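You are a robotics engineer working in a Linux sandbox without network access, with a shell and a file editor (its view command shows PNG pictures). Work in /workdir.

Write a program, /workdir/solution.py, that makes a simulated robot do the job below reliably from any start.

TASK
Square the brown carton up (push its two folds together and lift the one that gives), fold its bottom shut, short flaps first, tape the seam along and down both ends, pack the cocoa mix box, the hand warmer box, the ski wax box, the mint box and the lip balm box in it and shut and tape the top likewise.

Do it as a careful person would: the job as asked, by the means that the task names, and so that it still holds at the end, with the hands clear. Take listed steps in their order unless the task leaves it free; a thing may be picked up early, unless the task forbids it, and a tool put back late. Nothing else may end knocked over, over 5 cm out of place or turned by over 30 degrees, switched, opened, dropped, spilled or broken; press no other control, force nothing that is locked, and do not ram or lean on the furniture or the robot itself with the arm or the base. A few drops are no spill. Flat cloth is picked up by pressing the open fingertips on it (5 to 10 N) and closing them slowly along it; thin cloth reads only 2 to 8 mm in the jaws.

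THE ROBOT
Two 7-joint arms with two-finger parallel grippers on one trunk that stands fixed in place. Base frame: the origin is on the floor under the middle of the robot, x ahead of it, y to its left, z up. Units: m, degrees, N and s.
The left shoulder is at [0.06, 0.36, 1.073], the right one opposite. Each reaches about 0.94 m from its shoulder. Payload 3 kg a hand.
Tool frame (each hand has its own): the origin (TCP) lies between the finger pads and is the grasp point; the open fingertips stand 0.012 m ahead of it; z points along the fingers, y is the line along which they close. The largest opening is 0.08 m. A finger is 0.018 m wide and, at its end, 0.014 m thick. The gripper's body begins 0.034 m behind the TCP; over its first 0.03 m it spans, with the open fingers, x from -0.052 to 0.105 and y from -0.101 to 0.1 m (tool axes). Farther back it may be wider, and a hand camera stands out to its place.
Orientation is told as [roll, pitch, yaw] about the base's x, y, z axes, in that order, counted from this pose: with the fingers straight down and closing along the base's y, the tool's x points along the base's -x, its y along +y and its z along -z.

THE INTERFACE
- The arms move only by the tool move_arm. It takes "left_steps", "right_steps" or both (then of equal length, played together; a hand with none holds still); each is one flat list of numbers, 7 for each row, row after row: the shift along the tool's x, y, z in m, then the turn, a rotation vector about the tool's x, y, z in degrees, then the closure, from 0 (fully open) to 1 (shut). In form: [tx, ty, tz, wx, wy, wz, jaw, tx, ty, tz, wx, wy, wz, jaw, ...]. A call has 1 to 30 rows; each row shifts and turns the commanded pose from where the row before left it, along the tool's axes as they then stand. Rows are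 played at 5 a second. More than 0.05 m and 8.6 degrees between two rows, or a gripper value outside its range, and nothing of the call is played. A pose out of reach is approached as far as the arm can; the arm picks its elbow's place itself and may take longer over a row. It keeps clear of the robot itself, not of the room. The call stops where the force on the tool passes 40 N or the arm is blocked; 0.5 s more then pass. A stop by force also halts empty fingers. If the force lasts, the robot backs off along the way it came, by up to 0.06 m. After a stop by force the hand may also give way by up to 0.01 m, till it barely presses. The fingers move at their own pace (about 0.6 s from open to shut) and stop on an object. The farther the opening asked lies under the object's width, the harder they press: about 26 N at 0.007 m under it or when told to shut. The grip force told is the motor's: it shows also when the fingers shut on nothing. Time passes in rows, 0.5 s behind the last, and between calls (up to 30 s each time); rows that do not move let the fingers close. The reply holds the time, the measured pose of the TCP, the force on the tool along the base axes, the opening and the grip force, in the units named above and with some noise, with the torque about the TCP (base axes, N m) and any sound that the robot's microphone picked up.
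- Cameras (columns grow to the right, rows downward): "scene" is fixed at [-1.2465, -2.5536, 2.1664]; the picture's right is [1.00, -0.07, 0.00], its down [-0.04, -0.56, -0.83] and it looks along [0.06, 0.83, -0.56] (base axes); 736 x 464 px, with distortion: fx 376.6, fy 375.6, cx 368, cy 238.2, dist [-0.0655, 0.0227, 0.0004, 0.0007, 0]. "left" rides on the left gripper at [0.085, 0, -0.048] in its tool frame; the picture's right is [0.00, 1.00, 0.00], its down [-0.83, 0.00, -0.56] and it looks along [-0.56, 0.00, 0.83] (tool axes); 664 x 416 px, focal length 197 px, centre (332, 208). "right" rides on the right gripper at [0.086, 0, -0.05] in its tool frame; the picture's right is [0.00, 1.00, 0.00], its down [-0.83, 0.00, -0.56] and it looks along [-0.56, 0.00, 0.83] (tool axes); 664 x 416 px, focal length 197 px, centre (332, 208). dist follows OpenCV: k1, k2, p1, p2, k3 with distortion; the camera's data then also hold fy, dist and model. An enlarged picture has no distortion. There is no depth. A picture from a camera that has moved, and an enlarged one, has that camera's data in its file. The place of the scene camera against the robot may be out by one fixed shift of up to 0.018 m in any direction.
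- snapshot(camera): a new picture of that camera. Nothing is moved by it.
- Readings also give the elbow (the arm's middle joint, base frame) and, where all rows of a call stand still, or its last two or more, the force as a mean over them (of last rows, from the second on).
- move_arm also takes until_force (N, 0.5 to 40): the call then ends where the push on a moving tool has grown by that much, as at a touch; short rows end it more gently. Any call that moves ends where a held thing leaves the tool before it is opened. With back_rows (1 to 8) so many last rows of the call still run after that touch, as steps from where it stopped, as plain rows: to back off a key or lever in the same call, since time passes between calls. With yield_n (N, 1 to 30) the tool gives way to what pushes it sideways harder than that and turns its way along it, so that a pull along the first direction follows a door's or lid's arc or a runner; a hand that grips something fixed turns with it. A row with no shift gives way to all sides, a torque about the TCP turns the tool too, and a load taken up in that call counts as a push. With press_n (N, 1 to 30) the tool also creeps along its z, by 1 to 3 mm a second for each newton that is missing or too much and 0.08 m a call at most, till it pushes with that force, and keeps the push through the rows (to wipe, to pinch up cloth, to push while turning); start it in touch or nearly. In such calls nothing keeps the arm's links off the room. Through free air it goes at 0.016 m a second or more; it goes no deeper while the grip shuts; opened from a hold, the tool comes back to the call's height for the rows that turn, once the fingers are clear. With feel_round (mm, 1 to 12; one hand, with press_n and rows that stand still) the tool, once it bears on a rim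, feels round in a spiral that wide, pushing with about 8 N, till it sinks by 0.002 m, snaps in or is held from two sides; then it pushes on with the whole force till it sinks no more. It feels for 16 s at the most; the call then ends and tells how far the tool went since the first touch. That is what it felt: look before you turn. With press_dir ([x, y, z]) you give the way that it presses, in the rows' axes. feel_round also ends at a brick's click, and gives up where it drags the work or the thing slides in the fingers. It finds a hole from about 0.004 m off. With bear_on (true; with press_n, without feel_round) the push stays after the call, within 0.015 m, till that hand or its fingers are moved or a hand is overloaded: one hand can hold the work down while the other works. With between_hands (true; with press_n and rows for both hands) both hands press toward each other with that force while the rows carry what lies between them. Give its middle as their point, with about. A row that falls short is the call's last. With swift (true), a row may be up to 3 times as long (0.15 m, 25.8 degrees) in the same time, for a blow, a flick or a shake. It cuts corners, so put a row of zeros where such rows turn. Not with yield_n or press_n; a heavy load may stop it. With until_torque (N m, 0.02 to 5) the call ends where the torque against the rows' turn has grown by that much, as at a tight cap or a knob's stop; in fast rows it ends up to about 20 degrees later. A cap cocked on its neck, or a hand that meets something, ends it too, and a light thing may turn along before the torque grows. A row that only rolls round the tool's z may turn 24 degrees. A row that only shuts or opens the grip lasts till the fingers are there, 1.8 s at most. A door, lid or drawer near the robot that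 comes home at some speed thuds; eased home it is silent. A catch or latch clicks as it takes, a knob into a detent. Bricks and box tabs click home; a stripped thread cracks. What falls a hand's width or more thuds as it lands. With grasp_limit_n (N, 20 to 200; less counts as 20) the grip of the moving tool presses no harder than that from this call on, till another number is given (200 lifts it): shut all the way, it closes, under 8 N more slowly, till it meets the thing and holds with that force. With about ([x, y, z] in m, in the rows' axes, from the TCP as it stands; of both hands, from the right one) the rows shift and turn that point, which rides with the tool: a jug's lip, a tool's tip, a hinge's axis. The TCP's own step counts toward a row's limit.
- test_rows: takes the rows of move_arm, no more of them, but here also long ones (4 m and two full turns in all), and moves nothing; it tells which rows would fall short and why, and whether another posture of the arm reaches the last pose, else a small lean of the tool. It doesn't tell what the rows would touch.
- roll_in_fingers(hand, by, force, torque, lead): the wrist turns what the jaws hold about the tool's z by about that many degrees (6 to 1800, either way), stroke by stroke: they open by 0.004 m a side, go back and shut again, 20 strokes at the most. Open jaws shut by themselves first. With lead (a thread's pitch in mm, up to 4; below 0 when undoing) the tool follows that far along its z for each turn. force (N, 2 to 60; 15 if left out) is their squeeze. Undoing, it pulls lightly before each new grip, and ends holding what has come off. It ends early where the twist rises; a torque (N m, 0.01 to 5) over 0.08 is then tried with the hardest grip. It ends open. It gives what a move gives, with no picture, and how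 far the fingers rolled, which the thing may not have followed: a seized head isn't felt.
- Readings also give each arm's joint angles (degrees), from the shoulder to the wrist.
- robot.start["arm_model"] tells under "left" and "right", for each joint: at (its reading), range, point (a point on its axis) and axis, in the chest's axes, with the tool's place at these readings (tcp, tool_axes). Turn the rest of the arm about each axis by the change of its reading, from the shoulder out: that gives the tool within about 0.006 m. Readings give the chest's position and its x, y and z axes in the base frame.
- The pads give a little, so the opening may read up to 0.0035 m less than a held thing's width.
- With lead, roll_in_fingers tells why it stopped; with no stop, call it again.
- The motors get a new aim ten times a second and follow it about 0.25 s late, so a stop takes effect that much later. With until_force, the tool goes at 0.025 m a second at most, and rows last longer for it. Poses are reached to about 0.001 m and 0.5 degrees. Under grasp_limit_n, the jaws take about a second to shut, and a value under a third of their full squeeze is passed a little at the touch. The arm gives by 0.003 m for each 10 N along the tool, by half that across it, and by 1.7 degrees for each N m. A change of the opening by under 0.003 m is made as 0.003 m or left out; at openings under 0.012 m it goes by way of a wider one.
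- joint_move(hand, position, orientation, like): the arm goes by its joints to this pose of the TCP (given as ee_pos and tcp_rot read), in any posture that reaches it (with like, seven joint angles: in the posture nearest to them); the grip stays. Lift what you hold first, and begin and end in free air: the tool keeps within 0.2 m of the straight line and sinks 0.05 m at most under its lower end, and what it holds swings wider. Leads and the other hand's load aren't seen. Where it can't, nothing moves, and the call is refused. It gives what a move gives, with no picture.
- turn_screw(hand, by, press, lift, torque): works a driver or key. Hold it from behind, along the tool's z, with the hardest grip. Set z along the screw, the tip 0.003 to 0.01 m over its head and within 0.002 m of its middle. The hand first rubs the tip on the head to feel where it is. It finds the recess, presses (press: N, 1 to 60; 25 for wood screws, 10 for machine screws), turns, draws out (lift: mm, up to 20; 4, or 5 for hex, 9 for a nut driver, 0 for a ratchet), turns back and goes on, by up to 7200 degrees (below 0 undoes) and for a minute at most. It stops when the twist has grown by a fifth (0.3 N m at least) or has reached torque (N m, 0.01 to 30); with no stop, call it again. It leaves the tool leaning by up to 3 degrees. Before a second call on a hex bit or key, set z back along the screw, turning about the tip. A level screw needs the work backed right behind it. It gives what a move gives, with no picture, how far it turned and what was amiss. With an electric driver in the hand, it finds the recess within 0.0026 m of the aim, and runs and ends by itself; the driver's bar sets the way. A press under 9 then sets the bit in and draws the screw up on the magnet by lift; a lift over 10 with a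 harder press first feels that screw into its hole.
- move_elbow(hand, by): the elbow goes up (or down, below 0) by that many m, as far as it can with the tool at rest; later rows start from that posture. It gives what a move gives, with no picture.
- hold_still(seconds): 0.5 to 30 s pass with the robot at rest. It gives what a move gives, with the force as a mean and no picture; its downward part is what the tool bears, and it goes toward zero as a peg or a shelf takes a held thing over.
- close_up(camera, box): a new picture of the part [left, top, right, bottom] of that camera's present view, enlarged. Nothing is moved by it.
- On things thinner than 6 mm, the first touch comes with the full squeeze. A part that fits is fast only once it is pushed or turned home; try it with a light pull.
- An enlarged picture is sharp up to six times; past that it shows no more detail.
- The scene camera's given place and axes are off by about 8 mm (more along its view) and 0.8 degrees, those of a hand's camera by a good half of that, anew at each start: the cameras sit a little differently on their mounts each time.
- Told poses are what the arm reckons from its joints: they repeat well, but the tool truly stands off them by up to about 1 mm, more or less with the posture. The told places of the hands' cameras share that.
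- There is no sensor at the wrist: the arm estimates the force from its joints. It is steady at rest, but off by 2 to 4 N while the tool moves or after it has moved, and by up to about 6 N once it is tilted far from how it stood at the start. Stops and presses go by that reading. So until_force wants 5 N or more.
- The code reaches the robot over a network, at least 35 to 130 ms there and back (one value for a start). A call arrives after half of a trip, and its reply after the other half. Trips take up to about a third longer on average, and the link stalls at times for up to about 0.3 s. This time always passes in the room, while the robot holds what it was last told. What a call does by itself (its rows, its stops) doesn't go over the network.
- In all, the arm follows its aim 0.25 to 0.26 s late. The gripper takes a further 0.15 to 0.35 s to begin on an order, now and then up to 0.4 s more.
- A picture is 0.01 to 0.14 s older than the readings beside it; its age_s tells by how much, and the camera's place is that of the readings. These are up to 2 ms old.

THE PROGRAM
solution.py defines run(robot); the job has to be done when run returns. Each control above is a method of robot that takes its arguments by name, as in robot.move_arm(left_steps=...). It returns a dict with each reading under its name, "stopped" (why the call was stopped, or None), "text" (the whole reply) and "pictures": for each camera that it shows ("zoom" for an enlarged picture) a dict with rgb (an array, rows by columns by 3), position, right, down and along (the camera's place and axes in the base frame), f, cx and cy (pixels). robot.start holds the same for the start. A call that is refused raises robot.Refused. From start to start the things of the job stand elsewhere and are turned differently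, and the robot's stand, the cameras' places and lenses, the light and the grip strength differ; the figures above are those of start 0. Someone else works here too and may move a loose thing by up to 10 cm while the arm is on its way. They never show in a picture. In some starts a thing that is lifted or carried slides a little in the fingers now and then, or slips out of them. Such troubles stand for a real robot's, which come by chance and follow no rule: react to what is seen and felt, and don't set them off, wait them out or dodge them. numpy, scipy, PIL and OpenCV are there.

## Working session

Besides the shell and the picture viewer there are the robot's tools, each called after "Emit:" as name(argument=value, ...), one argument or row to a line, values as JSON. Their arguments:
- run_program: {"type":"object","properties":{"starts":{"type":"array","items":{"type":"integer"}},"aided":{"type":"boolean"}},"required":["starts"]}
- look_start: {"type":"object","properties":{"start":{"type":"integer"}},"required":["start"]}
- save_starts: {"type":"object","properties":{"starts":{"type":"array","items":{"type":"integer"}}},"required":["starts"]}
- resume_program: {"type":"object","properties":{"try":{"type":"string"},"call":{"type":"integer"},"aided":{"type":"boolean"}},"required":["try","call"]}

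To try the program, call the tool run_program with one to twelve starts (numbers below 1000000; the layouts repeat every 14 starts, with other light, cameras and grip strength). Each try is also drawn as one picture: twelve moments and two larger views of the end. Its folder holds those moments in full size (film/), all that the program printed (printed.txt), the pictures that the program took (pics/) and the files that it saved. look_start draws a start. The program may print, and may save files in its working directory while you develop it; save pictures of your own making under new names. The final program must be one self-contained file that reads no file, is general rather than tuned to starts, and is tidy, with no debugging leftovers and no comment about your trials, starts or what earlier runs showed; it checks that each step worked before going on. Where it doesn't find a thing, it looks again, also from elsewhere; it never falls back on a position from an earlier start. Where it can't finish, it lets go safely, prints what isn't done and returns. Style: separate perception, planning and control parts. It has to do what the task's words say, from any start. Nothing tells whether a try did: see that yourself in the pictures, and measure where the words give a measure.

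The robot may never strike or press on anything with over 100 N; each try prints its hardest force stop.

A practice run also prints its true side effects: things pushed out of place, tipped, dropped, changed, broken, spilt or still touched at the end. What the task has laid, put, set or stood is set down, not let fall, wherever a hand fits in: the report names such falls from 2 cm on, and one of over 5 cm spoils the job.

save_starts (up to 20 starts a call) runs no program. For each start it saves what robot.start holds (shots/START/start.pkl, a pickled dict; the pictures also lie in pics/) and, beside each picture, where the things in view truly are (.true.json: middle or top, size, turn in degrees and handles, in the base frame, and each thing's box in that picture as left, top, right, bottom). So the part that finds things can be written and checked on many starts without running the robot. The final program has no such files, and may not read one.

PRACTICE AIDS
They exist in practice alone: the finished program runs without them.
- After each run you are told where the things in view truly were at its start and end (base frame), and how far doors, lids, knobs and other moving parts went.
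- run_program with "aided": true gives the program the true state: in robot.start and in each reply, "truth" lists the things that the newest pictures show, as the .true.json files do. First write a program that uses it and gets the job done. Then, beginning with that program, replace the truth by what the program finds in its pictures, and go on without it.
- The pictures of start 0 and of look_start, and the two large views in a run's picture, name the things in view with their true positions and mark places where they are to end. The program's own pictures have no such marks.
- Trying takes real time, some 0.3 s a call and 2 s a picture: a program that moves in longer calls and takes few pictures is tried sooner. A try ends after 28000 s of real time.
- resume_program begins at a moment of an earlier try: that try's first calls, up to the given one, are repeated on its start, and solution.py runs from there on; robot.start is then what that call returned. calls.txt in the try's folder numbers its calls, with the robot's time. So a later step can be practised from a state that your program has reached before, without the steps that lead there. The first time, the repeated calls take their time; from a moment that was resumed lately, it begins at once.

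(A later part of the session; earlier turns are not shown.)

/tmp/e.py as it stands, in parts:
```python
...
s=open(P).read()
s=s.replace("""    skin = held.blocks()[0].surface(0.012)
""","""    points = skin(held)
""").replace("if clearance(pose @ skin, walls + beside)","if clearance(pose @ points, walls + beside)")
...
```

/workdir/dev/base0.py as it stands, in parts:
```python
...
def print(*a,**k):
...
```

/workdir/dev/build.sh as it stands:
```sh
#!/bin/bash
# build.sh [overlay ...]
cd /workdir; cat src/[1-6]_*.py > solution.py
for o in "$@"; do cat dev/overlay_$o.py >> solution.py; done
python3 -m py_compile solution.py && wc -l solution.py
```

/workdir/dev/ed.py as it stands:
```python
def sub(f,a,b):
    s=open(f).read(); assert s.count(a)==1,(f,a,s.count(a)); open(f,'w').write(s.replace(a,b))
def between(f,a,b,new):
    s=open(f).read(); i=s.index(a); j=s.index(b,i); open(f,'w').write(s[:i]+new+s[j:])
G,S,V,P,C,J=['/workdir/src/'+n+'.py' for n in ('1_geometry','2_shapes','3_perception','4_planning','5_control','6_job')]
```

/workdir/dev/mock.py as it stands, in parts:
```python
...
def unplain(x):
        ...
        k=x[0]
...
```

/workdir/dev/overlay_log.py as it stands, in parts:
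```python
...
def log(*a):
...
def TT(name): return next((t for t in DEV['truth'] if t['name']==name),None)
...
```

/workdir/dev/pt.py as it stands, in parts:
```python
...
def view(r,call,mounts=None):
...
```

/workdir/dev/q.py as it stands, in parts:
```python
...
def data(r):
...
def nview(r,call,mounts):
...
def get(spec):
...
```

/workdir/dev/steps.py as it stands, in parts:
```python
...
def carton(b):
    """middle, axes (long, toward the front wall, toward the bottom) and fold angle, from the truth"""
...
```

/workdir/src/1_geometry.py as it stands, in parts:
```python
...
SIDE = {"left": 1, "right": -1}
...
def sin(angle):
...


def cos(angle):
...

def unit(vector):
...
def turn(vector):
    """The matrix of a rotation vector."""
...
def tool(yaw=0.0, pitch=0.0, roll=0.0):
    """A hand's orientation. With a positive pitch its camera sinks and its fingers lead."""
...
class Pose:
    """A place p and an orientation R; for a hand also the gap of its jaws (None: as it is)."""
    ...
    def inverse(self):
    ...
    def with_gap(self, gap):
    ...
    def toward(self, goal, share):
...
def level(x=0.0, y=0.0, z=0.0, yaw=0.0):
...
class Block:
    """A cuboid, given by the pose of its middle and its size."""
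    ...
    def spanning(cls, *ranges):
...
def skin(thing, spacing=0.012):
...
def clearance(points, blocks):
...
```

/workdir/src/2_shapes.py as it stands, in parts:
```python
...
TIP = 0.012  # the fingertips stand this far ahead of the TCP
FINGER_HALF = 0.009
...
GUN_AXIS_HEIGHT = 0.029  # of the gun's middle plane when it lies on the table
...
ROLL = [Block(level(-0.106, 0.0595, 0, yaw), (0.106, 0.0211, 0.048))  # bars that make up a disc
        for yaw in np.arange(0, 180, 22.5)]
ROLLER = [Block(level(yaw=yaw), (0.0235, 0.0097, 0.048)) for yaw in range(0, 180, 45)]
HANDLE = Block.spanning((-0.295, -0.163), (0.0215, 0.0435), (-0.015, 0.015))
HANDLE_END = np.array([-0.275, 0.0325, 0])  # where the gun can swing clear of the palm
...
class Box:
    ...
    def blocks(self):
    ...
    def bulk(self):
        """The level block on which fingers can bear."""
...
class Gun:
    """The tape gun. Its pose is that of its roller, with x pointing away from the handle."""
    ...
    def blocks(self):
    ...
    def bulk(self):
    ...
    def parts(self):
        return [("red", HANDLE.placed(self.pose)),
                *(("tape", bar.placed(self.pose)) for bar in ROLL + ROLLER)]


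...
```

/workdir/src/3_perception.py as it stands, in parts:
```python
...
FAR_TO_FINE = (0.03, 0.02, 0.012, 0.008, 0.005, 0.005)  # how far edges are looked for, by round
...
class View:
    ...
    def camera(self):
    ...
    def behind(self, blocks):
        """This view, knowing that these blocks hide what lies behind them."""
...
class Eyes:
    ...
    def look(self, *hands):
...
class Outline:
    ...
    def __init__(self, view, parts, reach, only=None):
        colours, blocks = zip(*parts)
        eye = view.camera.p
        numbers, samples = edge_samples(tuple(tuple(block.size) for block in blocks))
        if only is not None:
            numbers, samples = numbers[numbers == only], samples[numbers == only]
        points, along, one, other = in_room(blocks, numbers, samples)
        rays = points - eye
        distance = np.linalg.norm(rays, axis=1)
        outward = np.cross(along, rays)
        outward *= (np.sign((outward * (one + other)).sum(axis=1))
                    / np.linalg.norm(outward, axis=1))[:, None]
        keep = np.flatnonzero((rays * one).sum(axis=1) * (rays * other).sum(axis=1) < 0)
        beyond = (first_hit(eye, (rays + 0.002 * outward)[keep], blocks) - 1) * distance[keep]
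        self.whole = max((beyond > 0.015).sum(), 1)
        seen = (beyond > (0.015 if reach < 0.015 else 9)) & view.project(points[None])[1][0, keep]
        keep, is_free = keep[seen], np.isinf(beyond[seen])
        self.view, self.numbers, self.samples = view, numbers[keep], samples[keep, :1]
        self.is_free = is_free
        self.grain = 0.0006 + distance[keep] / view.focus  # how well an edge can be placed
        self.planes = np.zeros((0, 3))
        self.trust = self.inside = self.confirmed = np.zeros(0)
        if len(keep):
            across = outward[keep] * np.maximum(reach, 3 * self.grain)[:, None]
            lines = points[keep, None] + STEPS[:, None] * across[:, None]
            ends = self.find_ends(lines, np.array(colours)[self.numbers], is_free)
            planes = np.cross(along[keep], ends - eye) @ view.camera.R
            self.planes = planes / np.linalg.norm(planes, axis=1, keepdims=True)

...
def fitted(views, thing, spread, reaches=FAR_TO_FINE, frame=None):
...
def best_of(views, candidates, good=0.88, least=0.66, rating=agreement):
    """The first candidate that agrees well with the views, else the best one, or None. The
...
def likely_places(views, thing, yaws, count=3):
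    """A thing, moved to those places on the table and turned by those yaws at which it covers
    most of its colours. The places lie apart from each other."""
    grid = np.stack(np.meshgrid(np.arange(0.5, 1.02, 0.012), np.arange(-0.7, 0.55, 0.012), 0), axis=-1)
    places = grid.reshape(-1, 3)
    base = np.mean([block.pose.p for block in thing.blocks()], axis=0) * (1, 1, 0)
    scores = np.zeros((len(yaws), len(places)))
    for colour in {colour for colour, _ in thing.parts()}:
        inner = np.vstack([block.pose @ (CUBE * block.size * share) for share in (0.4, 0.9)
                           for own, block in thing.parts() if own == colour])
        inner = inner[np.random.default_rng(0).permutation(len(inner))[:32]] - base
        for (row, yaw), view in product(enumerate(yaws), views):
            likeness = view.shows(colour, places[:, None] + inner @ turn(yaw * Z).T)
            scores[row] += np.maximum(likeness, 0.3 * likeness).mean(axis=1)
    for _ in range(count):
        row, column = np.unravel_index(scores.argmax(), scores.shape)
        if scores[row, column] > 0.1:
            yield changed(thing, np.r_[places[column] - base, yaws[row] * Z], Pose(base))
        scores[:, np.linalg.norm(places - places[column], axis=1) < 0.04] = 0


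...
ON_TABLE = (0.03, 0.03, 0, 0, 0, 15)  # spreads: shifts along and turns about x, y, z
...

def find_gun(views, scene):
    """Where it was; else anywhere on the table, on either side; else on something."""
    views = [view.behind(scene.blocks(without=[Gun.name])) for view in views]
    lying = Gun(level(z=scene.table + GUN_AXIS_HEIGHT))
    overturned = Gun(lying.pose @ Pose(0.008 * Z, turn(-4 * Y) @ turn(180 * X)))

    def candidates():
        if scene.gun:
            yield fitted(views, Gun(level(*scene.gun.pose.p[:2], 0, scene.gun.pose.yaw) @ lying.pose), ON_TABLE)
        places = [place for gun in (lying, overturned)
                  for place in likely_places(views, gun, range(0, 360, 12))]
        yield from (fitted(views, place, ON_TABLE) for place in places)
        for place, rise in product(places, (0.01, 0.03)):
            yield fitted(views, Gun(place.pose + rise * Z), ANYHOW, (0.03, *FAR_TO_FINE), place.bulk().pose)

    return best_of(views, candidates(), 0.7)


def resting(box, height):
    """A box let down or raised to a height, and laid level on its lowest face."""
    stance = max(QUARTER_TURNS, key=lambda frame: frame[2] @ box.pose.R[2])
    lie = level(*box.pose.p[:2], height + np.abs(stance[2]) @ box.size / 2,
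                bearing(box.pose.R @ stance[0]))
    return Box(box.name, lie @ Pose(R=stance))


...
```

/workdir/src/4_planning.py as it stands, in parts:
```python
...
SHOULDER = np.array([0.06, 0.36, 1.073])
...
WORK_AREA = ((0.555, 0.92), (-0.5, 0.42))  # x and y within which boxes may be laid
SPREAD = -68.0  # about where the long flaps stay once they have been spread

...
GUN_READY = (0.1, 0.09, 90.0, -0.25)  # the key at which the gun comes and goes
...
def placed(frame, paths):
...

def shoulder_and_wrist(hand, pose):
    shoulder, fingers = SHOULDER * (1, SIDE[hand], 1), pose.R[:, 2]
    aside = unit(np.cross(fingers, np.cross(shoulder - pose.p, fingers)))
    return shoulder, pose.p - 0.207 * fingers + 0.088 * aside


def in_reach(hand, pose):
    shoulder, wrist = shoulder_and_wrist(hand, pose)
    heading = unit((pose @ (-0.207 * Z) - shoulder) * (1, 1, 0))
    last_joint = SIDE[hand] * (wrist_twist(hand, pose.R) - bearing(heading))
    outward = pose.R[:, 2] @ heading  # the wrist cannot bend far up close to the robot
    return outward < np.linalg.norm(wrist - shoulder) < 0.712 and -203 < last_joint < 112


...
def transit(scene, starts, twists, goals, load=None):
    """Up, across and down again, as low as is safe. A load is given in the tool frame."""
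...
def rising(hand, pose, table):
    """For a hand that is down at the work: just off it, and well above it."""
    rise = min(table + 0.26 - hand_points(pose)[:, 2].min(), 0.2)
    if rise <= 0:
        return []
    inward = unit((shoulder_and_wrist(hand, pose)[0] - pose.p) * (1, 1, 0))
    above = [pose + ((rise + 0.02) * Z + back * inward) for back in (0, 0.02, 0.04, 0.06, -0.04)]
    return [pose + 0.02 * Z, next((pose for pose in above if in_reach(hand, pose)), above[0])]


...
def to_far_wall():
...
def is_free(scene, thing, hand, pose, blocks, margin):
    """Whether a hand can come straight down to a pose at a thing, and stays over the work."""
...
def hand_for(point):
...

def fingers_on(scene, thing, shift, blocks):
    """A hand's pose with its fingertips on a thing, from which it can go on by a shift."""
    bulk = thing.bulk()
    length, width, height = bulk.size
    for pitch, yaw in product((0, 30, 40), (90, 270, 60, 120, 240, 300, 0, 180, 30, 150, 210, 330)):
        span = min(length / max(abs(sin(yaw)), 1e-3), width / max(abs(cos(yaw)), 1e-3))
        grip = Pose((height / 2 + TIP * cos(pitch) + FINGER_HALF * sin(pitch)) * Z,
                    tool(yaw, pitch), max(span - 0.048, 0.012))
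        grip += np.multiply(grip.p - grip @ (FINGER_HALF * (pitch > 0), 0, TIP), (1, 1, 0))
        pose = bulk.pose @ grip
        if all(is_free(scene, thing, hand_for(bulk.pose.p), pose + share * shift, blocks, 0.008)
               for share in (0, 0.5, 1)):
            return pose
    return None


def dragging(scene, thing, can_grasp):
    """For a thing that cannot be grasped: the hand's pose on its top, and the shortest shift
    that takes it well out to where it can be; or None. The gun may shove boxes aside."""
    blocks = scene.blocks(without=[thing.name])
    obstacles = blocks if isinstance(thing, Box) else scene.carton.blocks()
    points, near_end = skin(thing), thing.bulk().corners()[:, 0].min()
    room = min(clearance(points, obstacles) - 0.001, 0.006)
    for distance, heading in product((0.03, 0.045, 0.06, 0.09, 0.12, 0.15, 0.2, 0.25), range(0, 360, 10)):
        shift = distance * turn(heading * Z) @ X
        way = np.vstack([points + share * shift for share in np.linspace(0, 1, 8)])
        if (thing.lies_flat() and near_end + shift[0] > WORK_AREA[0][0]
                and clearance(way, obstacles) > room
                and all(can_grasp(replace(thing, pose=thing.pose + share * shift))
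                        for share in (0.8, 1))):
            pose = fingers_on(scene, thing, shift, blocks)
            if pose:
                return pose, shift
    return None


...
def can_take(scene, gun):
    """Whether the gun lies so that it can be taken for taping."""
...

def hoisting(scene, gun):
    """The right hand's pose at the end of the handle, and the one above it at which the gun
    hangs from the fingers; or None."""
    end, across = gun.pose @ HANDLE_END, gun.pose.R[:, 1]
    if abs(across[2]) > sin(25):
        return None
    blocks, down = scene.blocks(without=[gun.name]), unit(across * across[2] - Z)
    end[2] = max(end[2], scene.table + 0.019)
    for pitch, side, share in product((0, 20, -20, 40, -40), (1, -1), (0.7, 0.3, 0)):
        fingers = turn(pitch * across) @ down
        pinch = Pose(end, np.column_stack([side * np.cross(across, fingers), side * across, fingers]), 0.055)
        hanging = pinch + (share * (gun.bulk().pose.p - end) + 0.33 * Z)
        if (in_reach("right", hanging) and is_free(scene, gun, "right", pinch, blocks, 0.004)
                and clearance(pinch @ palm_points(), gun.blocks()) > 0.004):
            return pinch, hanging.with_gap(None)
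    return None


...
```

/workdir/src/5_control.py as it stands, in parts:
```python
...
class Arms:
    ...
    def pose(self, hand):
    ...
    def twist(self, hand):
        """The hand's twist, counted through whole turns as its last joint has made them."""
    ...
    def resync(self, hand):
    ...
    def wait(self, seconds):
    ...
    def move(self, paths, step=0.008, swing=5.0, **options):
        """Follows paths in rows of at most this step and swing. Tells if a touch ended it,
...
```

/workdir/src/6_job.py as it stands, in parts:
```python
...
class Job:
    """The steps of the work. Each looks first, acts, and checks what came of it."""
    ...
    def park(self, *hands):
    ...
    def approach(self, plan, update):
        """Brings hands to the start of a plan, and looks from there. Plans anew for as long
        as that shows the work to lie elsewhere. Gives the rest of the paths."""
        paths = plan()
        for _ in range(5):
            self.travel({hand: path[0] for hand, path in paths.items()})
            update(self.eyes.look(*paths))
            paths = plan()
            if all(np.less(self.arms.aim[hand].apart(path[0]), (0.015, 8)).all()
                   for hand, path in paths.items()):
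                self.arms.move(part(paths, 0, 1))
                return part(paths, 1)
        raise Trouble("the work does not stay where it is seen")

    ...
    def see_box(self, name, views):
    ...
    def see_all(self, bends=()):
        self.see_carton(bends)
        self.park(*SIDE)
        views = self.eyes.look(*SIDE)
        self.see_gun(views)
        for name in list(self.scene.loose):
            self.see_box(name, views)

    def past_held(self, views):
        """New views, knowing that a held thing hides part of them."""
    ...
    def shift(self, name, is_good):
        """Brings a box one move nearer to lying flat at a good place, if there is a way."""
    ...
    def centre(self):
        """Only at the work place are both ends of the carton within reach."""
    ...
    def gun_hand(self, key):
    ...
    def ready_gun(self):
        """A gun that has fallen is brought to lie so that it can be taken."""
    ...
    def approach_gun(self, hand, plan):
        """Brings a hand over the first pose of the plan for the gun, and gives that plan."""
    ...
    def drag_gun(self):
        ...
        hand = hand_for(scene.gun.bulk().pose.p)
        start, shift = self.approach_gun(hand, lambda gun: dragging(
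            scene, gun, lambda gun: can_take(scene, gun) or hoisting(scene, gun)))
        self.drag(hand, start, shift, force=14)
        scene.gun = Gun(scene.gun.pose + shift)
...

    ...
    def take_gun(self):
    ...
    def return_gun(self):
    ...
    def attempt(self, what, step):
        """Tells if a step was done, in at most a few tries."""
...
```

```bash
cd /workdir && cat dev/q.py; cat dev/r.py; cat dev/overlay_check.py | head -70
```

```text
# replay of recorded finder calls (new format): q.py RUN:CALL ...  draws found and true
from pt import *
import os
def folder(r):
    a,b=r.split('_'); return f'/workdir/runs/{int(a):03d}_start{b}/'
_D={}
def data(r):
    if r not in _D: _D[r]=pickle.load(open(folder(r)+'dev.pkl','rb'))
    return _D[r]
def nview(r,call,mounts):
    s=next(s for s in data(r)['shots'] if s['call']==call); rgb=cv2.imread(folder(r)+f's{call:03d}.png')[:,:,::-1].copy()
    v=View(s['hand'],{**s['pic'],'rgb':rgb},s['reading'],mounts[s['hand']]); v.rgb=rgb; v.call=call; v.shot=s; return v
def ncases(r):
    for k,calls,a,o,t,mo in data(r)['cases']: yield k,calls,unplain(m,a),unplain(m,o),unplain(m,t),unplain(m,mo)
FIND=dict(flat='find_flat_carton',carton='find_carton',there='is_there',box='find_box',gun='find_gun',held='find_held',calib='calibrated')
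def get(spec):
    r,c=spec.split(':')[:2]; want=spec.split(':')[2:]
    k,calls,a,o,t,mo=next(x for x in ncases(r) if int(c) in x[1][-2:] and (not want or want[0] in (x[0],str(x[2][0])[:3])))
    return k,[nview(r,c,mo) for c in calls],a,o,t
def lines(im,v,thing,col,sc):
    for _,b in thing.parts():
        P=b.corners(); L=v.camera.inverse()@P
        for i in range(8):
            for j in range(i+1,8):
                if bin(i^j).count('1')==1 and min(L[i,2],L[j,2])>0.01:
                    p,q=[(L[k,:2]*v.focus/L[k,2]+v.centre+0.5)*sc-0.5 for k in (i,j)]
                    cv2.line(im,*[tuple(np.round((np.array(im.shape[1::-1])-1-x)*8).astype(int).tolist()) for x in (p,q)],col,1,cv2.LINE_AA,3)
    return im
if __name__=='__main__':
    ims=[]; sc=float(os.environ.get('SC',1.3))
    for spec in sys.argv[1:]:
        k,V,a,o,t=get(spec); t0=time.time(); f=globals()[FIND[k]](V,*a)
        if k=='there': print('there',f); f=fitted(V,a[0].carton,ON_TABLE); o=None
        print(spec,k,'now',f and (f.pose.p*1000).round(),'vs run',o and err(f,o),'vs true',t and err(f,t),'ag',f and round(agreement(V,f),2),f'{time.time()-t0:.1f}s')
        for v in V[-2:]:
            im=draw(v,[f],sc=sc,blind=False)
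            if k=='held': lines(im,v,a[0],(255,255,0),sc)
            ims.append(im)
    sheet(ims,2 if len(ims)>1 else 1)
# batch replay (new format): r.py kind[,kind] run ... ; prints those that are off
from q import *
def fix(c): return c and replace(c,flaps=np.r_[c.flaps[:4],90.0*(c.flaps[4:]>45)]) if c.stance=='standing' else c
if __name__=='__main__':
    kinds=sys.argv[1].split(','); T=0; n=bad=0; ags=[]
    for r in sys.argv[2:]:
        r,_,rng=r.partition(':'); lo,hi=map(int,rng.split('-')) if rng else (0,9999); held=None
        for k,calls,a,o,t,mo in ncases(r):
            if k=='held' and o is not None: v=nview(r,calls[-1],mo); hh='right' if isinstance(o,Gun) else v.hand; held=hh,replace(o,pose=hand_pose(v.shot['reading'],hh).inverse()@o.pose)
            if k not in kinds or not lo<=calls[-1]<=hi: continue
            V=[nview(r,c,mo) for c in calls]
            if k!='held' and held and 0.015<V[-1].shot['reading'][held[0]+'_grip_width']<0.056 and V[-1].shot['reading'][held[0]+'_grasp_force']>10:
                V=[v.behind([b.placed(hand_pose(v.shot['reading'],held[0])) for b in held[1].blocks()]) for v in V]
            if k in('carton','there'): a[0].carton=fix(a[0].carton); a[0].instead=[fix(c) for c in a[0].instead]
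            t0=time.process_time(); f=globals()[FIND[k]](V,*a); dt=time.process_time()-t0; T+=dt; n+=1
            if k=='there':
                if not f: print(r,calls,'not there'); bad+=1
                continue
            S=next((x for x in a if isinstance(x,Scene)),None)
            ag=f and agreement([v.behind(S.blocks(without=[f.name])) for v in V] if S else V,f); ags.append(ag or 0)
            off=f is None or (t is not None and (f.pose.apart(t.pose)[0]>0.004 or (k=='carton' and np.abs(f.flaps-t.flaps)[:4].max()>10)))
            if off or dt>4 or os.environ.get('ALL'): bad+=off; print(r,calls[-2:],len(calls),k,t and err(f,t),f and f'ag{ag:.2f}',f'{dt:.1f}s',f and k=='carton' and np.round(f.flaps[:4]),flush=True)
    print(n,'cases',bad,'off',f'{T:.0f}s','ag',np.sort(ags).round(2)[:12])


# ---------------- development overlay: checks of what is seen ----------------
def true_box(name,guess=None,truth=None):
    t=next((t for t in (truth or DEV['truth']) if t['name']==name),None)
    if t is None: return None
    yaw=t['yaw'] if guess is None else nearest(t['yaw'],guess.pose.yaw,180)
    if t['tilt']>3: log('   tilted',t)
    if t['tilt']>170 or t['tilt']<10: return Box(name,level(*t['centre'],yaw))
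    return Box(name,level(*t['centre'],yaw)@Pose(R=turn(t['tilt']*(X if t['centre'][2]-0.74<0.031 else Y))))
def true_gun(truth=None):
    t=next((t for t in (truth or DEV['truth']) if t['name']=='red tape gun'),None)
    if t is not None and t['tilt']>3: log('   tilted',t)
    return t and Gun(level(*t['centre'],t['yaw'])@Pose((0.1415,-0.0505,0)))
def true_carton(guess,truth=None):
    truth=truth or DEV['truth']
    ts=[t for t in truth if t['name'].startswith('brown carton') and 'centre' in t]
    if len(ts)<3: return None
    P=np.array([t['centre'] for t in ts]); best=None
    def make(x): return Carton(guess.pose@level(x[0],x[1],0,x[2]*300),guess.stance,min(guess.skew+x[3]*300,88.0001+(guess.stance!='flat')),guess.flaps+x[4:]*1000*(guess.stance!='flat'))
    def cen(c): return np.array([b.pose.p for b in c.blocks()])
    C0=cen(guess); wall=np.array([not t['name'].endswith('flap') for t in ts]); 
    for sh in [np.zeros(3)]+[P[wall][0]-c for c in C0[:4] if wall.any()]:
        x=np.zeros(12); x[:2]=(sh@guess.pose.R)[:2]
        for it in range(2):
            D=np.linalg.norm(P[:,None]-cen(make(x))[None],axis=2); D[wall,4:]+=1; D[~wall,:4]+=1; idx=D.argmin(1)
            r=least_squares(lambda x:np.r_[(cen(make(x))[idx]-P).ravel(),x[3:]*0.02],x,max_nfev=6); x=r.x
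        if best is None or r.cost<best[0]: best=(r.cost,x)
        if best[0]<1e-6*len(ts)*3: break
    rms=np.sqrt(2*best[0]/len(ts))
    if rms>0.003: log(f'   true carton rms {rms:.4f}')
    return make(best[1]) if rms<0.01 else None
def true_held(guess):
    t=TT('red tape gun' if isinstance(guess,Gun) else guess.name)
    if t is None: return guess
    if isinstance(guess,Gun):
        h,c=np.array(t['handles'][0]),np.array(t['centre']); h0,c0=np.array([-0.235,0.033,0]),np.array([-0.1415,0.0505,0]); G=guess.pose.R
        ax=np.cross(unit(G@(c0-h0)),unit(c-h)); n=G[:,1]; G=turn(np.degrees(ax@n)*n)@G
        return Gun(Pose((h+c)/2-G@(h0+c0)/2,G))
    R=guess.pose.R; now=np.degrees(np.arcsin(R[2,0])); want=t['tilt']*(1 if now>-1 else -1)
    return Box(guess.name,Pose(t['centre'],R@turn((now-want)*Y) if abs(now-want)>1.5 else R))

_View_init=View.__init__
def _vi(s,hand,picture,reading,mount): _View_init(s,hand,picture,reading,mount); s.call=picture.get('call')
View.__init__=_vi
def true_of(kind,out,a):
    if not DEV['truth']: return None
    try:
        if kind=='carton': return true_carton(out or a[0].carton)
        if kind=='box': return true_box(a[0],out)
        if kind=='gun': return true_gun()
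        if kind=='held': return true_held(out or a[0])
    except Exception as e: log('   truth failed',repr(e))
def recorded(kind,f):
    def g(views,*a):
        args=plain(a); t0=time.process_time(); out=f(views,*a); dt=time.process_time()-t0; extra=''
        thing=out if isinstance(out,(Box,Gun,Carton)) else None; true=true_of(kind,thing,a)
        DEV['cases'].append((kind,[v.call for v in views],args,plain(out),plain(true),{v.hand:plain(v.mount) for v in views}))
        if thing:
            S=DEV['job'].scene; extra=f' ag{agreement([v.behind(S.blocks(without=[thing.name])) for v in views],thing):.2f}'
            old=a[0] if kind=='held' else S.carton if kind=='carton' else S.gun if kind=='gun' else S.loose.get(thing.name)
            if kind=='held': d=a[0].pose.inverse()@out.pose; extra+=f' moved{fmt(d.p)}{fmt(turn_vector(d.R),1)}'
            elif old and old.pose.apart(thing.pose)[0]>0.008: extra+=' MOVED %.3f %.0f'%old.pose.apart(thing.pose)
            if true:
                d=thing.pose.p-true.pose.p; y=nearest(thing.pose.yaw-true.pose.yaw,0,180); fl=np.abs(thing.flaps-true.flaps)[:4].max() if kind=='carton' else 0
                if np.linalg.norm(d)>0.004 or abs(y)>4 or fl>12: extra+=f' OFF{fmt(d)}{y:.0f} fl{fl:.0f}'
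        if kind=='calib': log('   mounts',{h[0]:fmt(p.p)+fmt(turn_vector(p.R),10) for h,p in out[1].items()},show(out[0]))
        else: log(f'   see {kind} {[v.call for v in views][-2:]}:',show(out)+extra,f'{dt:.0f}s'*(dt>3),'NOTFOUND '+str(a[0] if kind=='box' else '') if out is None else '')
        return out
    return g
```

```bash
cd /workdir && python3 - <<'EOF'
import cv2,numpy as np
a=cv2.imread('runs/068_start8/s042.png')[::-1,::-1]; b=cv2.imread('runs/068_start8/s117.png')[::-1,::-1]; c=cv2.imread('runs/068_start8/s120.png')[::-1,::-1]; d=cv2.imread('runs/068_start4/s052.png')[::-1,::-1]
cv2.imwrite('v/a.png',np.vstack([np.hstack([a,b]),np.hstack([c,d])]))
EOF
```

```text
(no output)
```

View /workdir/v/a.png

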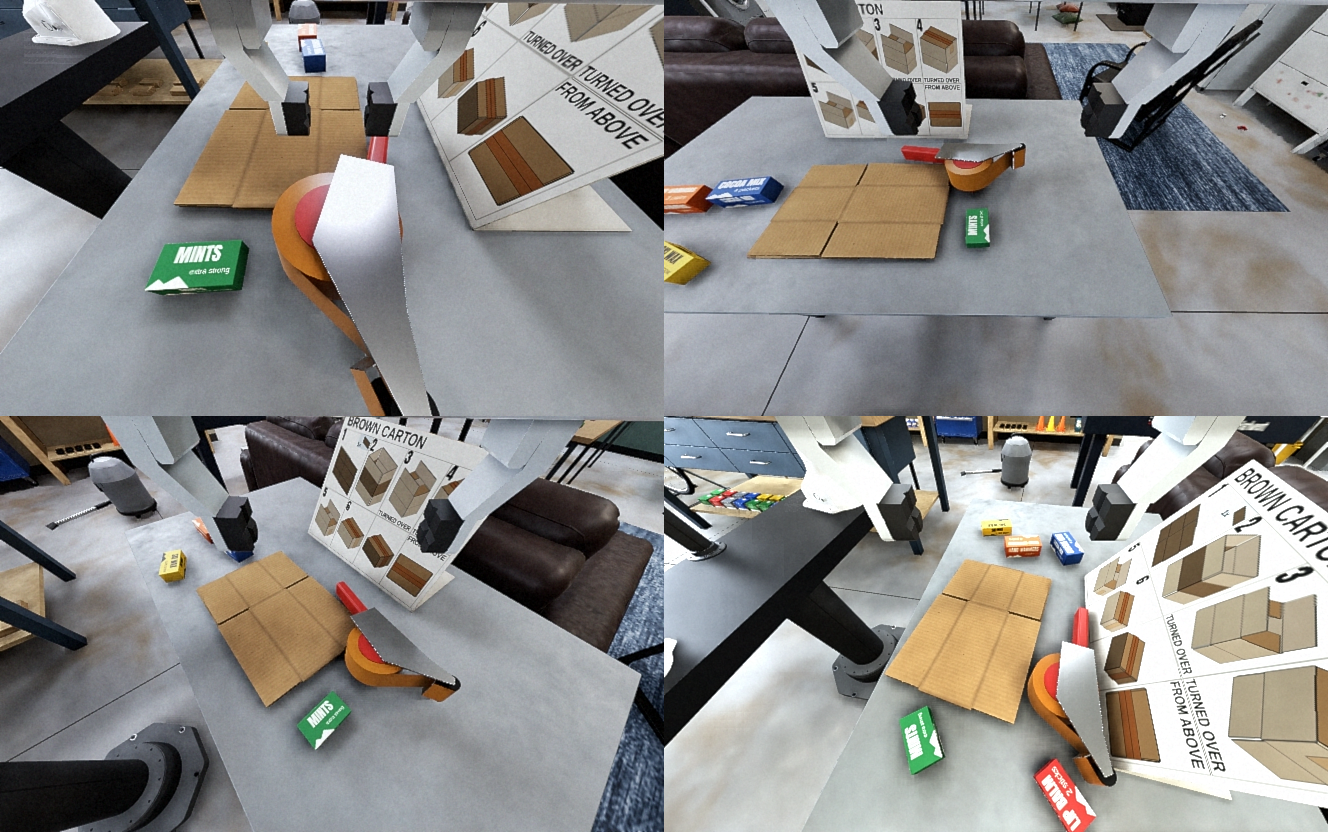

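```bash
cd /workdir/dev && cat > /tmp/t.py <<'EOF'
import sys; sys.path.insert(0,'/workdir/dev')
from q import *
k,V,a,o,t=get('68_8:120'); mo={v.hand:v.mount for v in V}
for call,pts in ((42,[(341,155),(395,166),(432,410),(395,412),(312,238)]),(120,[(351,616-416),(373,607-416),(458,676-416),(447,683-416),(372,655-416)])):
    v=nview('68_8',call,mo)
    for x,y in pts:
        px=np.array([663-x,415-y]); d=v.camera.R@np.r_[(px-v.centre)/v.focus,1]; e=o.pose.inverse()@v.camera.p; d=o.pose.R.T@d
        print(call,((e+d*(-0.029-e[2])/d[2])*1000).round())
print(o.pose.R.round(2))
EOF
python3 /tmp/t.py; sed -n 1,160p ../src/1_geometry.py | grep -n "^def \|^class \|    def \|^[A-Z]"
```

```text
42 [-179.   71.  -29.]
42 [-178.   14.  -29.]
42 [ -3.  -9. -29.]
42 [  2.   9. -29.]
42 [-76.  72. -29.]
120 [-178.   69.  -29.]
120 [-179.   18.  -29.]
120 [ -1. -15. -29.]
120 [ -1.   9. -29.]
120 [-90.  82. -29.]
[[-0.22 -0.97 -0.06]
 [-0.97  0.22 -0.07]
 [ 0.08  0.04 -1.  ]]
3:Parts: geometry, the shapes of the things, perception, planning, control, and the job that
23:X, Y, Z = np.eye(3)
24:DOWN = np.diag([-1.0, 1.0, -1.0])  # a tool with its fingers down, closing along y
25:SIDE = {"left": 1, "right": -1}
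26:CUBE = np.array(list(product((-0.5, 0.5), repeat=3)))
27:QUARTER_TURNS = np.round(Rotation.create_group("O").as_matrix())  # those that keep a cube
30:class Trouble(Exception):
34:def sin(angle):
38:def cos(angle):
42:def unit(vector):
46:def bearing(vector):
50:def nearest(angle, centre, period=360):
55:def turn(vector):
60:def turn_vector(matrix):
64:def tool(yaw=0.0, pitch=0.0, roll=0.0):
69:def swing_and_twist(orientation):
77:class Pose:
80:    def __init__(self, p=(0, 0, 0), R=np.eye(3), gap=None):
83:    def __matmul__(self, other):
88:    def __add__(self, shift):
92:    def yaw(self):
95:    def inverse(self):
98:    def with_gap(self, gap):
101:    def toward(self, goal, share):
106:    def apart(self, other):
111:def level(x=0.0, y=0.0, z=0.0, yaw=0.0):
115:class Block:
118:    def __init__(self, pose, size):
122:    def spanning(cls, *ranges):
125:    def placed(self, frame):
128:    def corners(self):
131:    def surface(self, spacing=0.008):
136:    def distance(self, points):
141:    def hit(self, eye, rays):
149:def skin(thing, spacing=0.012):
153:def clearance(points, blocks):
157:def first_hit(eye, rays, blocks):
```

```bash
cd /workdir && cat > /tmp/e4.py <<'EOF'
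import sys; sys.path.insert(0,'/workdir/dev')
from ed import *
sub(S,'''HANDLE = Block.spanning(''','''SIDE_PLATE = [Block(level(x, y, -0.028, yaw), (length, width, 0.002)) for x, y, yaw, length, width in (
    (-0.125, 0.045, 0, 0.114, 0.066), (-0.089, 0.013, -9, 0.184, 0.028), (-0.047, 0.033, -40, 0.105, 0.03))]
HANDLE = Block.spanning(''')
sub(S,'''        return [("red", HANDLE.placed(self.pose)),
                *(("tape", bar.placed(self.pose)) for bar in ROLL + ROLLER)]
''','''        """The side plate has no colour to go by, but hides much if it lies on top."""
        parts = [("red", HANDLE), *(("tape", bar) for bar in ROLL + ROLLER),
                 *((None, bar) for bar in SIDE_PLATE if self.pose.R[2, 2] < -0.5)]
        return [(colour, block.placed(self.pose)) for colour, block in parts]
''')
sub(V,'''        if only is not None:
            numbers, samples = numbers[numbers == only], samples[numbers == only]
''','''        wanted = np.isin(numbers, np.flatnonzero(colours) if only is None else only)
        numbers, samples = numbers[wanted], samples[wanted]
''')
sub(V,'for colour in {colour for colour, _ in thing.parts()}:','for colour in {colour for colour, _ in thing.parts() if colour}:')
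between(V,'def find_gun(','def resting(','''def find_gun(views, scene):
    """Where it was; else anywhere on the table, on either side; else on something."""
    views = [view.behind(scene.carton.blocks()) for view in views]
    lying = Gun(level(z=scene.table + GUN_AXIS_HEIGHT))
    overturned = Gun(lying.pose @ Pose(0.008 * Z, turn(-4 * Y) @ turn(180 * X)))

    def anyhow(gun, reaches):
        return fitted(views, gun, (0.02, 0.02, 0.012, 15, 8, 15), reaches,
                      gun.pose @ Pose(ROLL[0].pose.p))

    def candidates():
        if scene.gun:
            old = scene.gun.pose
            yield fitted(views, Gun(level(*old.p[:2], 0, old.yaw) @ lying.pose), ON_TABLE)
            yield anyhow(scene.gun, FAR_TO_FINE[1:])
        places = [place for gun in (lying, overturned)
                  for place in likely_places(views[-4:], gun, range(0, 360, 12))]
        yield from (fitted(views, place, ON_TABLE) for place in places)
        for place, rise in product(places, (0.005, 0.03)):
            yield anyhow(Gun(place.pose + rise * Z), (0.03, *FAR_TO_FINE))

    return best_of(views, candidates(), 0.7)


''')
EOF
python3 /tmp/e4.py; dev/build.sh; cd dev; ALL=1 python3 r.py gun 68_4:30-52 68_8:30-66 63_7:150-170 63_8:349-365 63_10:520-600 2>&1 | cut -c1-120
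```

```text
2203 solution.py
68_4 [39, 40] 2 gun None ag0.87 2.3s False
68_4 [42, 43] 2 gun 102.5,-11.7,9.4 yaw0.8 ag0.86 1.9s False
68_4 [45, 46] 4 gun None ag0.86 3.7s False
68_4 [48, 49] 6 gun 100.7,-11.7,9.4 yaw0.2 ag0.86 4.1s False
68_4 [51, 52] 8 gun 99.6,-11.9,9.4 yaw-0.0 ag0.87 4.5s False
68_8 [39, 40] 2 gun 93.7,-20.4,-3.7 yaw-2.0 ag0.82 2.3s False
68_8 [42] 1 gun 101.9,-21.5,21.4 yaw1.1 ag0.75 0.1s False
68_8 [44, 45] 2 gun 99.3,-20.7,9.7 yaw0.3 ag0.88 0.1s False
68_8 [47, 48] 4 gun 99.1,-20.7,8.8 yaw0.5 ag0.88 0.2s False
68_8 [50] 1 gun 102.3,-21.5,18.7 yaw1.4 ag0.72 0.1s False
68_8 [52, 53] 2 gun 100.0,-21.1,9.2 yaw0.4 ag0.90 0.1s False
68_8 [55] 1 gun 103.5,-21.2,10.0 yaw2.1 ag0.71 0.1s False
68_8 [57, 58] 2 gun 99.5,-20.9,9.2 yaw0.3 ag0.91 0.1s False
68_8 [60] 1 gun 101.8,-21.3,14.7 yaw1.4 ag0.74 0.1s False
68_8 [62, 63] 2 gun 99.1,-21.0,11.0 yaw0.1 ag0.90 0.1s False
68_8 [65, 66] 4 gun 99.2,-20.8,8.2 yaw0.5 ag0.88 0.2s False
63_7 [159, 160] 2 gun None ag0.88 2.0s False
63_7 [162, 163] 2 gun None ag0.90 1.6s False
63_7 [165, 166] 4 gun None ag0.93 3.3s False
63_7 [168, 169] 6 gun -74.1,-69.0,9.7 yaw0.7 ag0.95 3.3s False
63_8 [357, 358] 2 gun None ag0.83 1.7s False
21 cases 15 off 32s ag [0.71 0.72 0.74 0.75 0.82 0.83 0.86 0.86 0.86 0.87 0.87 0.88]
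```

```bash
cd /workdir && cat > /tmp/e5.py <<'EOF'
import sys; sys.path.insert(0,'/workdir/dev')
from ed import *
sub(J,'''        for name in list(self.scene.loose):
            self.see_box(name, views)
''','''        for name in list(self.scene.loose):
            with suppress(Trouble):  # it may lie under the gun, and is looked for again in its turn
                self.see_box(name, views)
''')
sub('/workdir/dev/overlay_check.py',"""    if t is not None and t['tilt']>3: log('   tilted',t)
    return t and Gun(level(*t['centre'],t['yaw'])@Pose((0.1415,-0.0505,0)))""","""    return t and Gun(level(*t['centre'],t['yaw'])@Pose(R=turn(180*X*(t['tilt']>90)))@Pose((0.1415,-0.0505,-0.009*(t['tilt']>90))))""")
EOF
python3 /tmp/e5.py; cat > /tmp/t.py <<'EOF'
# how often can the planner get at a fallen gun?
import sys; sys.path.insert(0,'/workdir/dev')
from q import *
D=data('63_5'); st=[v for v in D['states'].values() if v[0]=='tape the bottom'][0]; S0=unplain(m,st[1])
rng=np.random.default_rng(1); res=[]
for i in range(int(sys.argv[1])):
    while 1:
        flip=rng.random()<0.6; yaw=rng.uniform(-180,180) if i%2 else rng.uniform(-130,30)
        g=Gun(level(rng.uniform(0.68,0.92),rng.uniform(-0.55,-0.05),0.769,yaw)@Pose(R=turn(180*X*flip))@Pose((0.1415,-0.05,0)))
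        P=skin(g)
        if clearance(P,S0.blocks(without=[g.name]))>0.002 and not ((P[:,0]>0.96)&(P[:,1]>-0.3)).any(): break
    S=replace(S0,gun=g); t0=time.time()
    if can_take(S,g): r='take'
    elif hoisting(S,g): r='hoist'
    else:
        d=dragging(S,g,lambda g:can_take(S,g) or hoisting(S,g)); r='drag %s'%(d[1]*1000).round() if d else 'NONE'
    print((g.bulk().pose.p[:2]*1000).round(),round(yaw),'flip'*flip,r,f'{time.time()-t0:.0f}s',flush=True)
EOF
dev/build.sh; cd dev; python3 /tmp/t.py 40
```

```text
2204 solution.py
[ 761. -520.] -2 flip hoist 0s
[ 857. -546.] -28  take 0s
[ 869. -503.] -120  drag [-113.   41.    0.] 2s
[ 750. -549.] -92  take 0s
[ 881. -500.] -8 flip hoist 0s
[ 766. -496.] -4 flip hoist 0s
[ 928. -441.] -51 flip drag [-42.  15.   0.] 1s
[ 923. -456.] -71 flip drag [-118.   21.    0.] 2s
[ 753. -290.] 22 flip hoist 0s
[ 743. -537.] -85 flip drag [ 5. 30.  0.] 1s
[ 862. -540.] -26  take 0s
[ 886. -570.] -130 flip drag [-250.    0.    0.] 3s
[ 807. -552.] -121 flip drag [-78. -45.   0.] 1s
[ 832. -514.] 44 flip hoist 0s
[ 868. -179.] -122  NONE 2s
[ 806. -258.] -8 flip drag [-39. -46.   0.] 3s
[ 915. -502.] -74 flip drag [-104.   60.    0.] 2s
[ 779. -549.] -29  take 0s
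[ 788. -241.] 2 flip drag [-15. -26.   0.] 1s
[ 737. -534.] -121 flip drag [-39. -46.   0.] 3s
[ 767. -238.] 4  take 0s
[ 777. -253.] -140 flip NONE 3s
[ 931. -551.] -24 flip drag [-28.  10.   0.] 0s
[897. -84.] 87 flip NONE 2s
[ 756. -549.] -127 flip drag [-46. -39.   0.] 2s
[ 829. -177.] 51  take 0s
[ 825. -256.] 5 flip drag [-30.  -5.   0.] 1s
[ 892. -548.] -51  take 0s
[ 752. -560.] -65 flip drag [39. 22.  0.] 3s
[ 883. -546.] -93 flip drag [-104.   60.    0.] 2s
[ 764. -243.] 23  take 0s
[ 699. -258.] 180  drag [-39. -46.   0.] 2s
[ 829. -169.] -104 flip NONE 2s
[ 866. -544.] -29 flip hoist 0s
[ 901. -519.] 18  take 0s
[ 813. -510.] 178 flip drag [-104.   60.    0.] 2s
[ 921. -468.] 26 flip hoist 0s
[ 777. -561.] -154  drag [-118.  -21.    0.] 4s
[ 919. -516.] -18 flip drag [-15.  26.   0.] 0s
[ 830. -573.] -121 flip drag [-118.  -21.    0.] 2s
```

```bash
cd /workdir && cat > /tmp/e6.py <<'EOF'
import sys; sys.path.insert(0,'/workdir/dev')
from ed import *
sub(P,'''def hoisting(scene, gun):''','''def fetching(scene, gun):
    """The drag that brings the gun to where it can be handled, or at least nearer to that."""
    def is_handy(dragged):
        return can_take(scene, dragged) or hoisting(scene, dragged)

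    def gain(dragged):
        before, after = (np.linalg.norm(each.bulk().pose.p[:2] - GUN_PLACE) for each in (gun, dragged))
        return before - after

    return (dragging(scene, gun, is_handy)
            or dragging(scene, gun, lambda dragged: gain(dragged) > 0.1)
            or dragging(scene, gun, lambda dragged: gain(dragged) > 0.03))


def hoisting(scene, gun):''')
sub(P,'''SPREAD = -68.0''','''GUN_PLACE = (0.7, -0.42)  # where the right hand can get at the gun from all sides
SPREAD = -68.0''')
sub(J,'''        start, shift = self.approach_gun(hand, lambda gun: dragging(
            scene, gun, lambda gun: can_take(scene, gun) or hoisting(scene, gun)))
''','''        start, shift = self.approach_gun(hand, lambda gun: fetching(scene, gun))
''')
sub(J,'''        for _ in range(5):
            if can_take''','''        for _ in range(7):
            if can_take''')
EOF
python3 /tmp/e6.py; sed -i 's/d=dragging(S,g,lambda g:can_take(S,g) or hoisting(S,g))/d=fetching(S,g)/; s/rng.uniform(-0.55,-0.05)/rng.uniform(-0.3,-0.03)/' /tmp/t.py; dev/build.sh; cd dev; python3 /tmp/t.py 30
```

```text
2218 solution.py
[ 826. -179.] -100 flip drag [ -26. -148.    0.] 3s
[ 721. -260.] 31  take 0s
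[ 870. -112.] -110  NONE 6s
[ 670. -261.] -166  drag [-69. -58.   0.] 3s
[ 868. -154.] -108  NONE 6s
[ 879. -163.] -95  NONE 7s
[ 814. -264.] 8 flip hoist 0s
[ 764. -268.] -165  drag [-31. -85.   0.] 2s
[ 782. -228.] 1  hoist 0s
[ 849. -177.] -126  drag [ -75. -130.    0.] 4s
[ 766. -260.] 20 flip hoist 0s
[ 778. -226.] -148 flip drag [ -96. -115.    0.] 4s
[ 731. -240.] -108 flip drag [ -35. -197.    0.] 2s
[ 792. -264.] -2 flip drag [-28. -10.   0.] 1s
[ 774. -243.] -8 flip drag [-30. -52.   0.] 3s
[ 874. -186.] -111  NONE 7s
[ 767. -240.] 24  take 0s
[ 727. -236.] 173 flip drag [-30.   0.   0.] 0s
[ 758. -267.] -122 flip drag [-100. -173.    0.] 3s
[ 886. -240.] 115 flip drag [-104.  -60.    0.] 1s
[ 789. -259.] -16 flip drag [-58. -69.   0.] 4s
[ 746. -232.] -14  drag [-28. -10.   0.] 1s
[ 870. -131.] -96 flip NONE 7s
[ 670. -257.] -176 flip hoist 0s
[ 811. -274.] -6 flip drag [-19. -23.   0.] 1s
[ 718. -267.] 11 flip hoist 0s
[ 759. -278.] 3 flip hoist 0s
[ 660. -225.] 164 flip drag [-23.  19.   0.] 0s
[ 712. -272.] 16  take 0s
[ 889. -202.] -106  drag [-115.  -96.    0.] 4s
```

```bash
cd /workdir && cat > /tmp/e7.py <<'EOF'
import sys; sys.path.insert(0,'/workdir/dev')
from ed import *
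between(P,'def fingers_on(','def dragging(','''def fingers_on(scene, thing, shift, blocks):
    """A hand's pose with its fingertips on a thing, from which it can go on by a shift."""
    bulk = thing.bulk()
    hand, (length, width, height) = hand_for(bulk.pose.p), bulk.size
    yaws = (90, 270, 60, 120, 240, 300, 0, 180, 30, 150, 210, 330)
    for nearer, pitch, yaw in product((0, width / 2 - 0.008), (0, 20, 30, 40), yaws):
        span = min(length / max(abs(sin(yaw)), 1e-3), width / max(abs(cos(yaw)), 1e-3))
        grip = Pose((height / 2 + TIP * cos(pitch) + FINGER_HALF * sin(pitch)) * Z,
                    tool(yaw, pitch), max(span - 0.048 - nearer, 0.012))
        grip += np.multiply(grip.p - grip @ (FINGER_HALF * (pitch > 0), 0, TIP), (1, 1, 0))
        pose = bulk.pose @ grip + nearer * toward_shoulder(hand, bulk.pose.p)
        if all(is_free(scene, thing, hand, pose + share * shift, blocks, 0.008)
               for share in (0, 0.5, 1)):
            return pose
    return None


''')
sub(P,'''def shoulder_and_wrist(hand, pose):''','''def toward_shoulder(hand, point):
    return unit((SHOULDER * (1, SIDE[hand], 1) - point) * (1, 1, 0))


def shoulder_and_wrist(hand, pose):''')
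sub(P,'heading = unit((pose @ (-0.207 * Z) - shoulder) * (1, 1, 0))','heading = -toward_shoulder(hand, pose @ (-0.207 * Z))')
sub(P,'inward = unit((shoulder_and_wrist(hand, pose)[0] - pose.p) * (1, 1, 0))','inward = toward_shoulder(hand, pose.p)')
EOF
python3 /tmp/e7.py; dev/build.sh; (cd dev; python3 /tmp/t.py 30 | grep -c NONE); cat > dev/overlay_exp.py <<'EOF'

def exp_drop(s):
    arms=s.arms
    rng=np.random.default_rng(int(s.scene.gun.pose.p[0]*1e6)+SEED)
    for trial in range(TRIALS):
        if not s.attempt('take',lambda:(s.ready_gun(),s.centre(),s.park('left'),s.take_gun())): break
        arms.resync('right')
        P=transit(s.scene,arms.aim,{'right':arms.twist('right')},{'right':s.gun_hand(GUN_READY)},s.held[1])['right']
        a,b=[s.gun_hand(k) for k in to_far_wall()[:2]]
        P+=[P[-1].toward(a,k/8) for k in range(1,9)]+[a.toward(b,k/3) for k in range(1,4)]
        k=int(rng.uniform(0.2,0.97)*len(P))
        log('PROBE drop',trial,k,len(P))
        with suppress(Trouble): arms.move({'right':P[:max(k-20,1)]},0.036,8); arms.move({'right':P[max(k-20,1):k]+[p.with_gap(0.06) for p in P[k:k+3]]},0.036,8)
        arms.wait(1); s.eyes.look(*SIDE); log('PROBE lies',TT('red tape gun'))
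        s.upset=True
        def back():
            try: s.return_gun()
            except Trouble as t: log('TROUBLE',t); raise
        ok=s.attempt('return',back); log('PROBE result',ok,TT('red tape gun'))
        if not ok: break
    raise SystemExit
Job.tape=exp_drop
TRIES=3; SEED=0; TRIALS=4
EOF
dev/build.sh log check exp
```

```text
2223 solution.py
3
2396 solution.py
```

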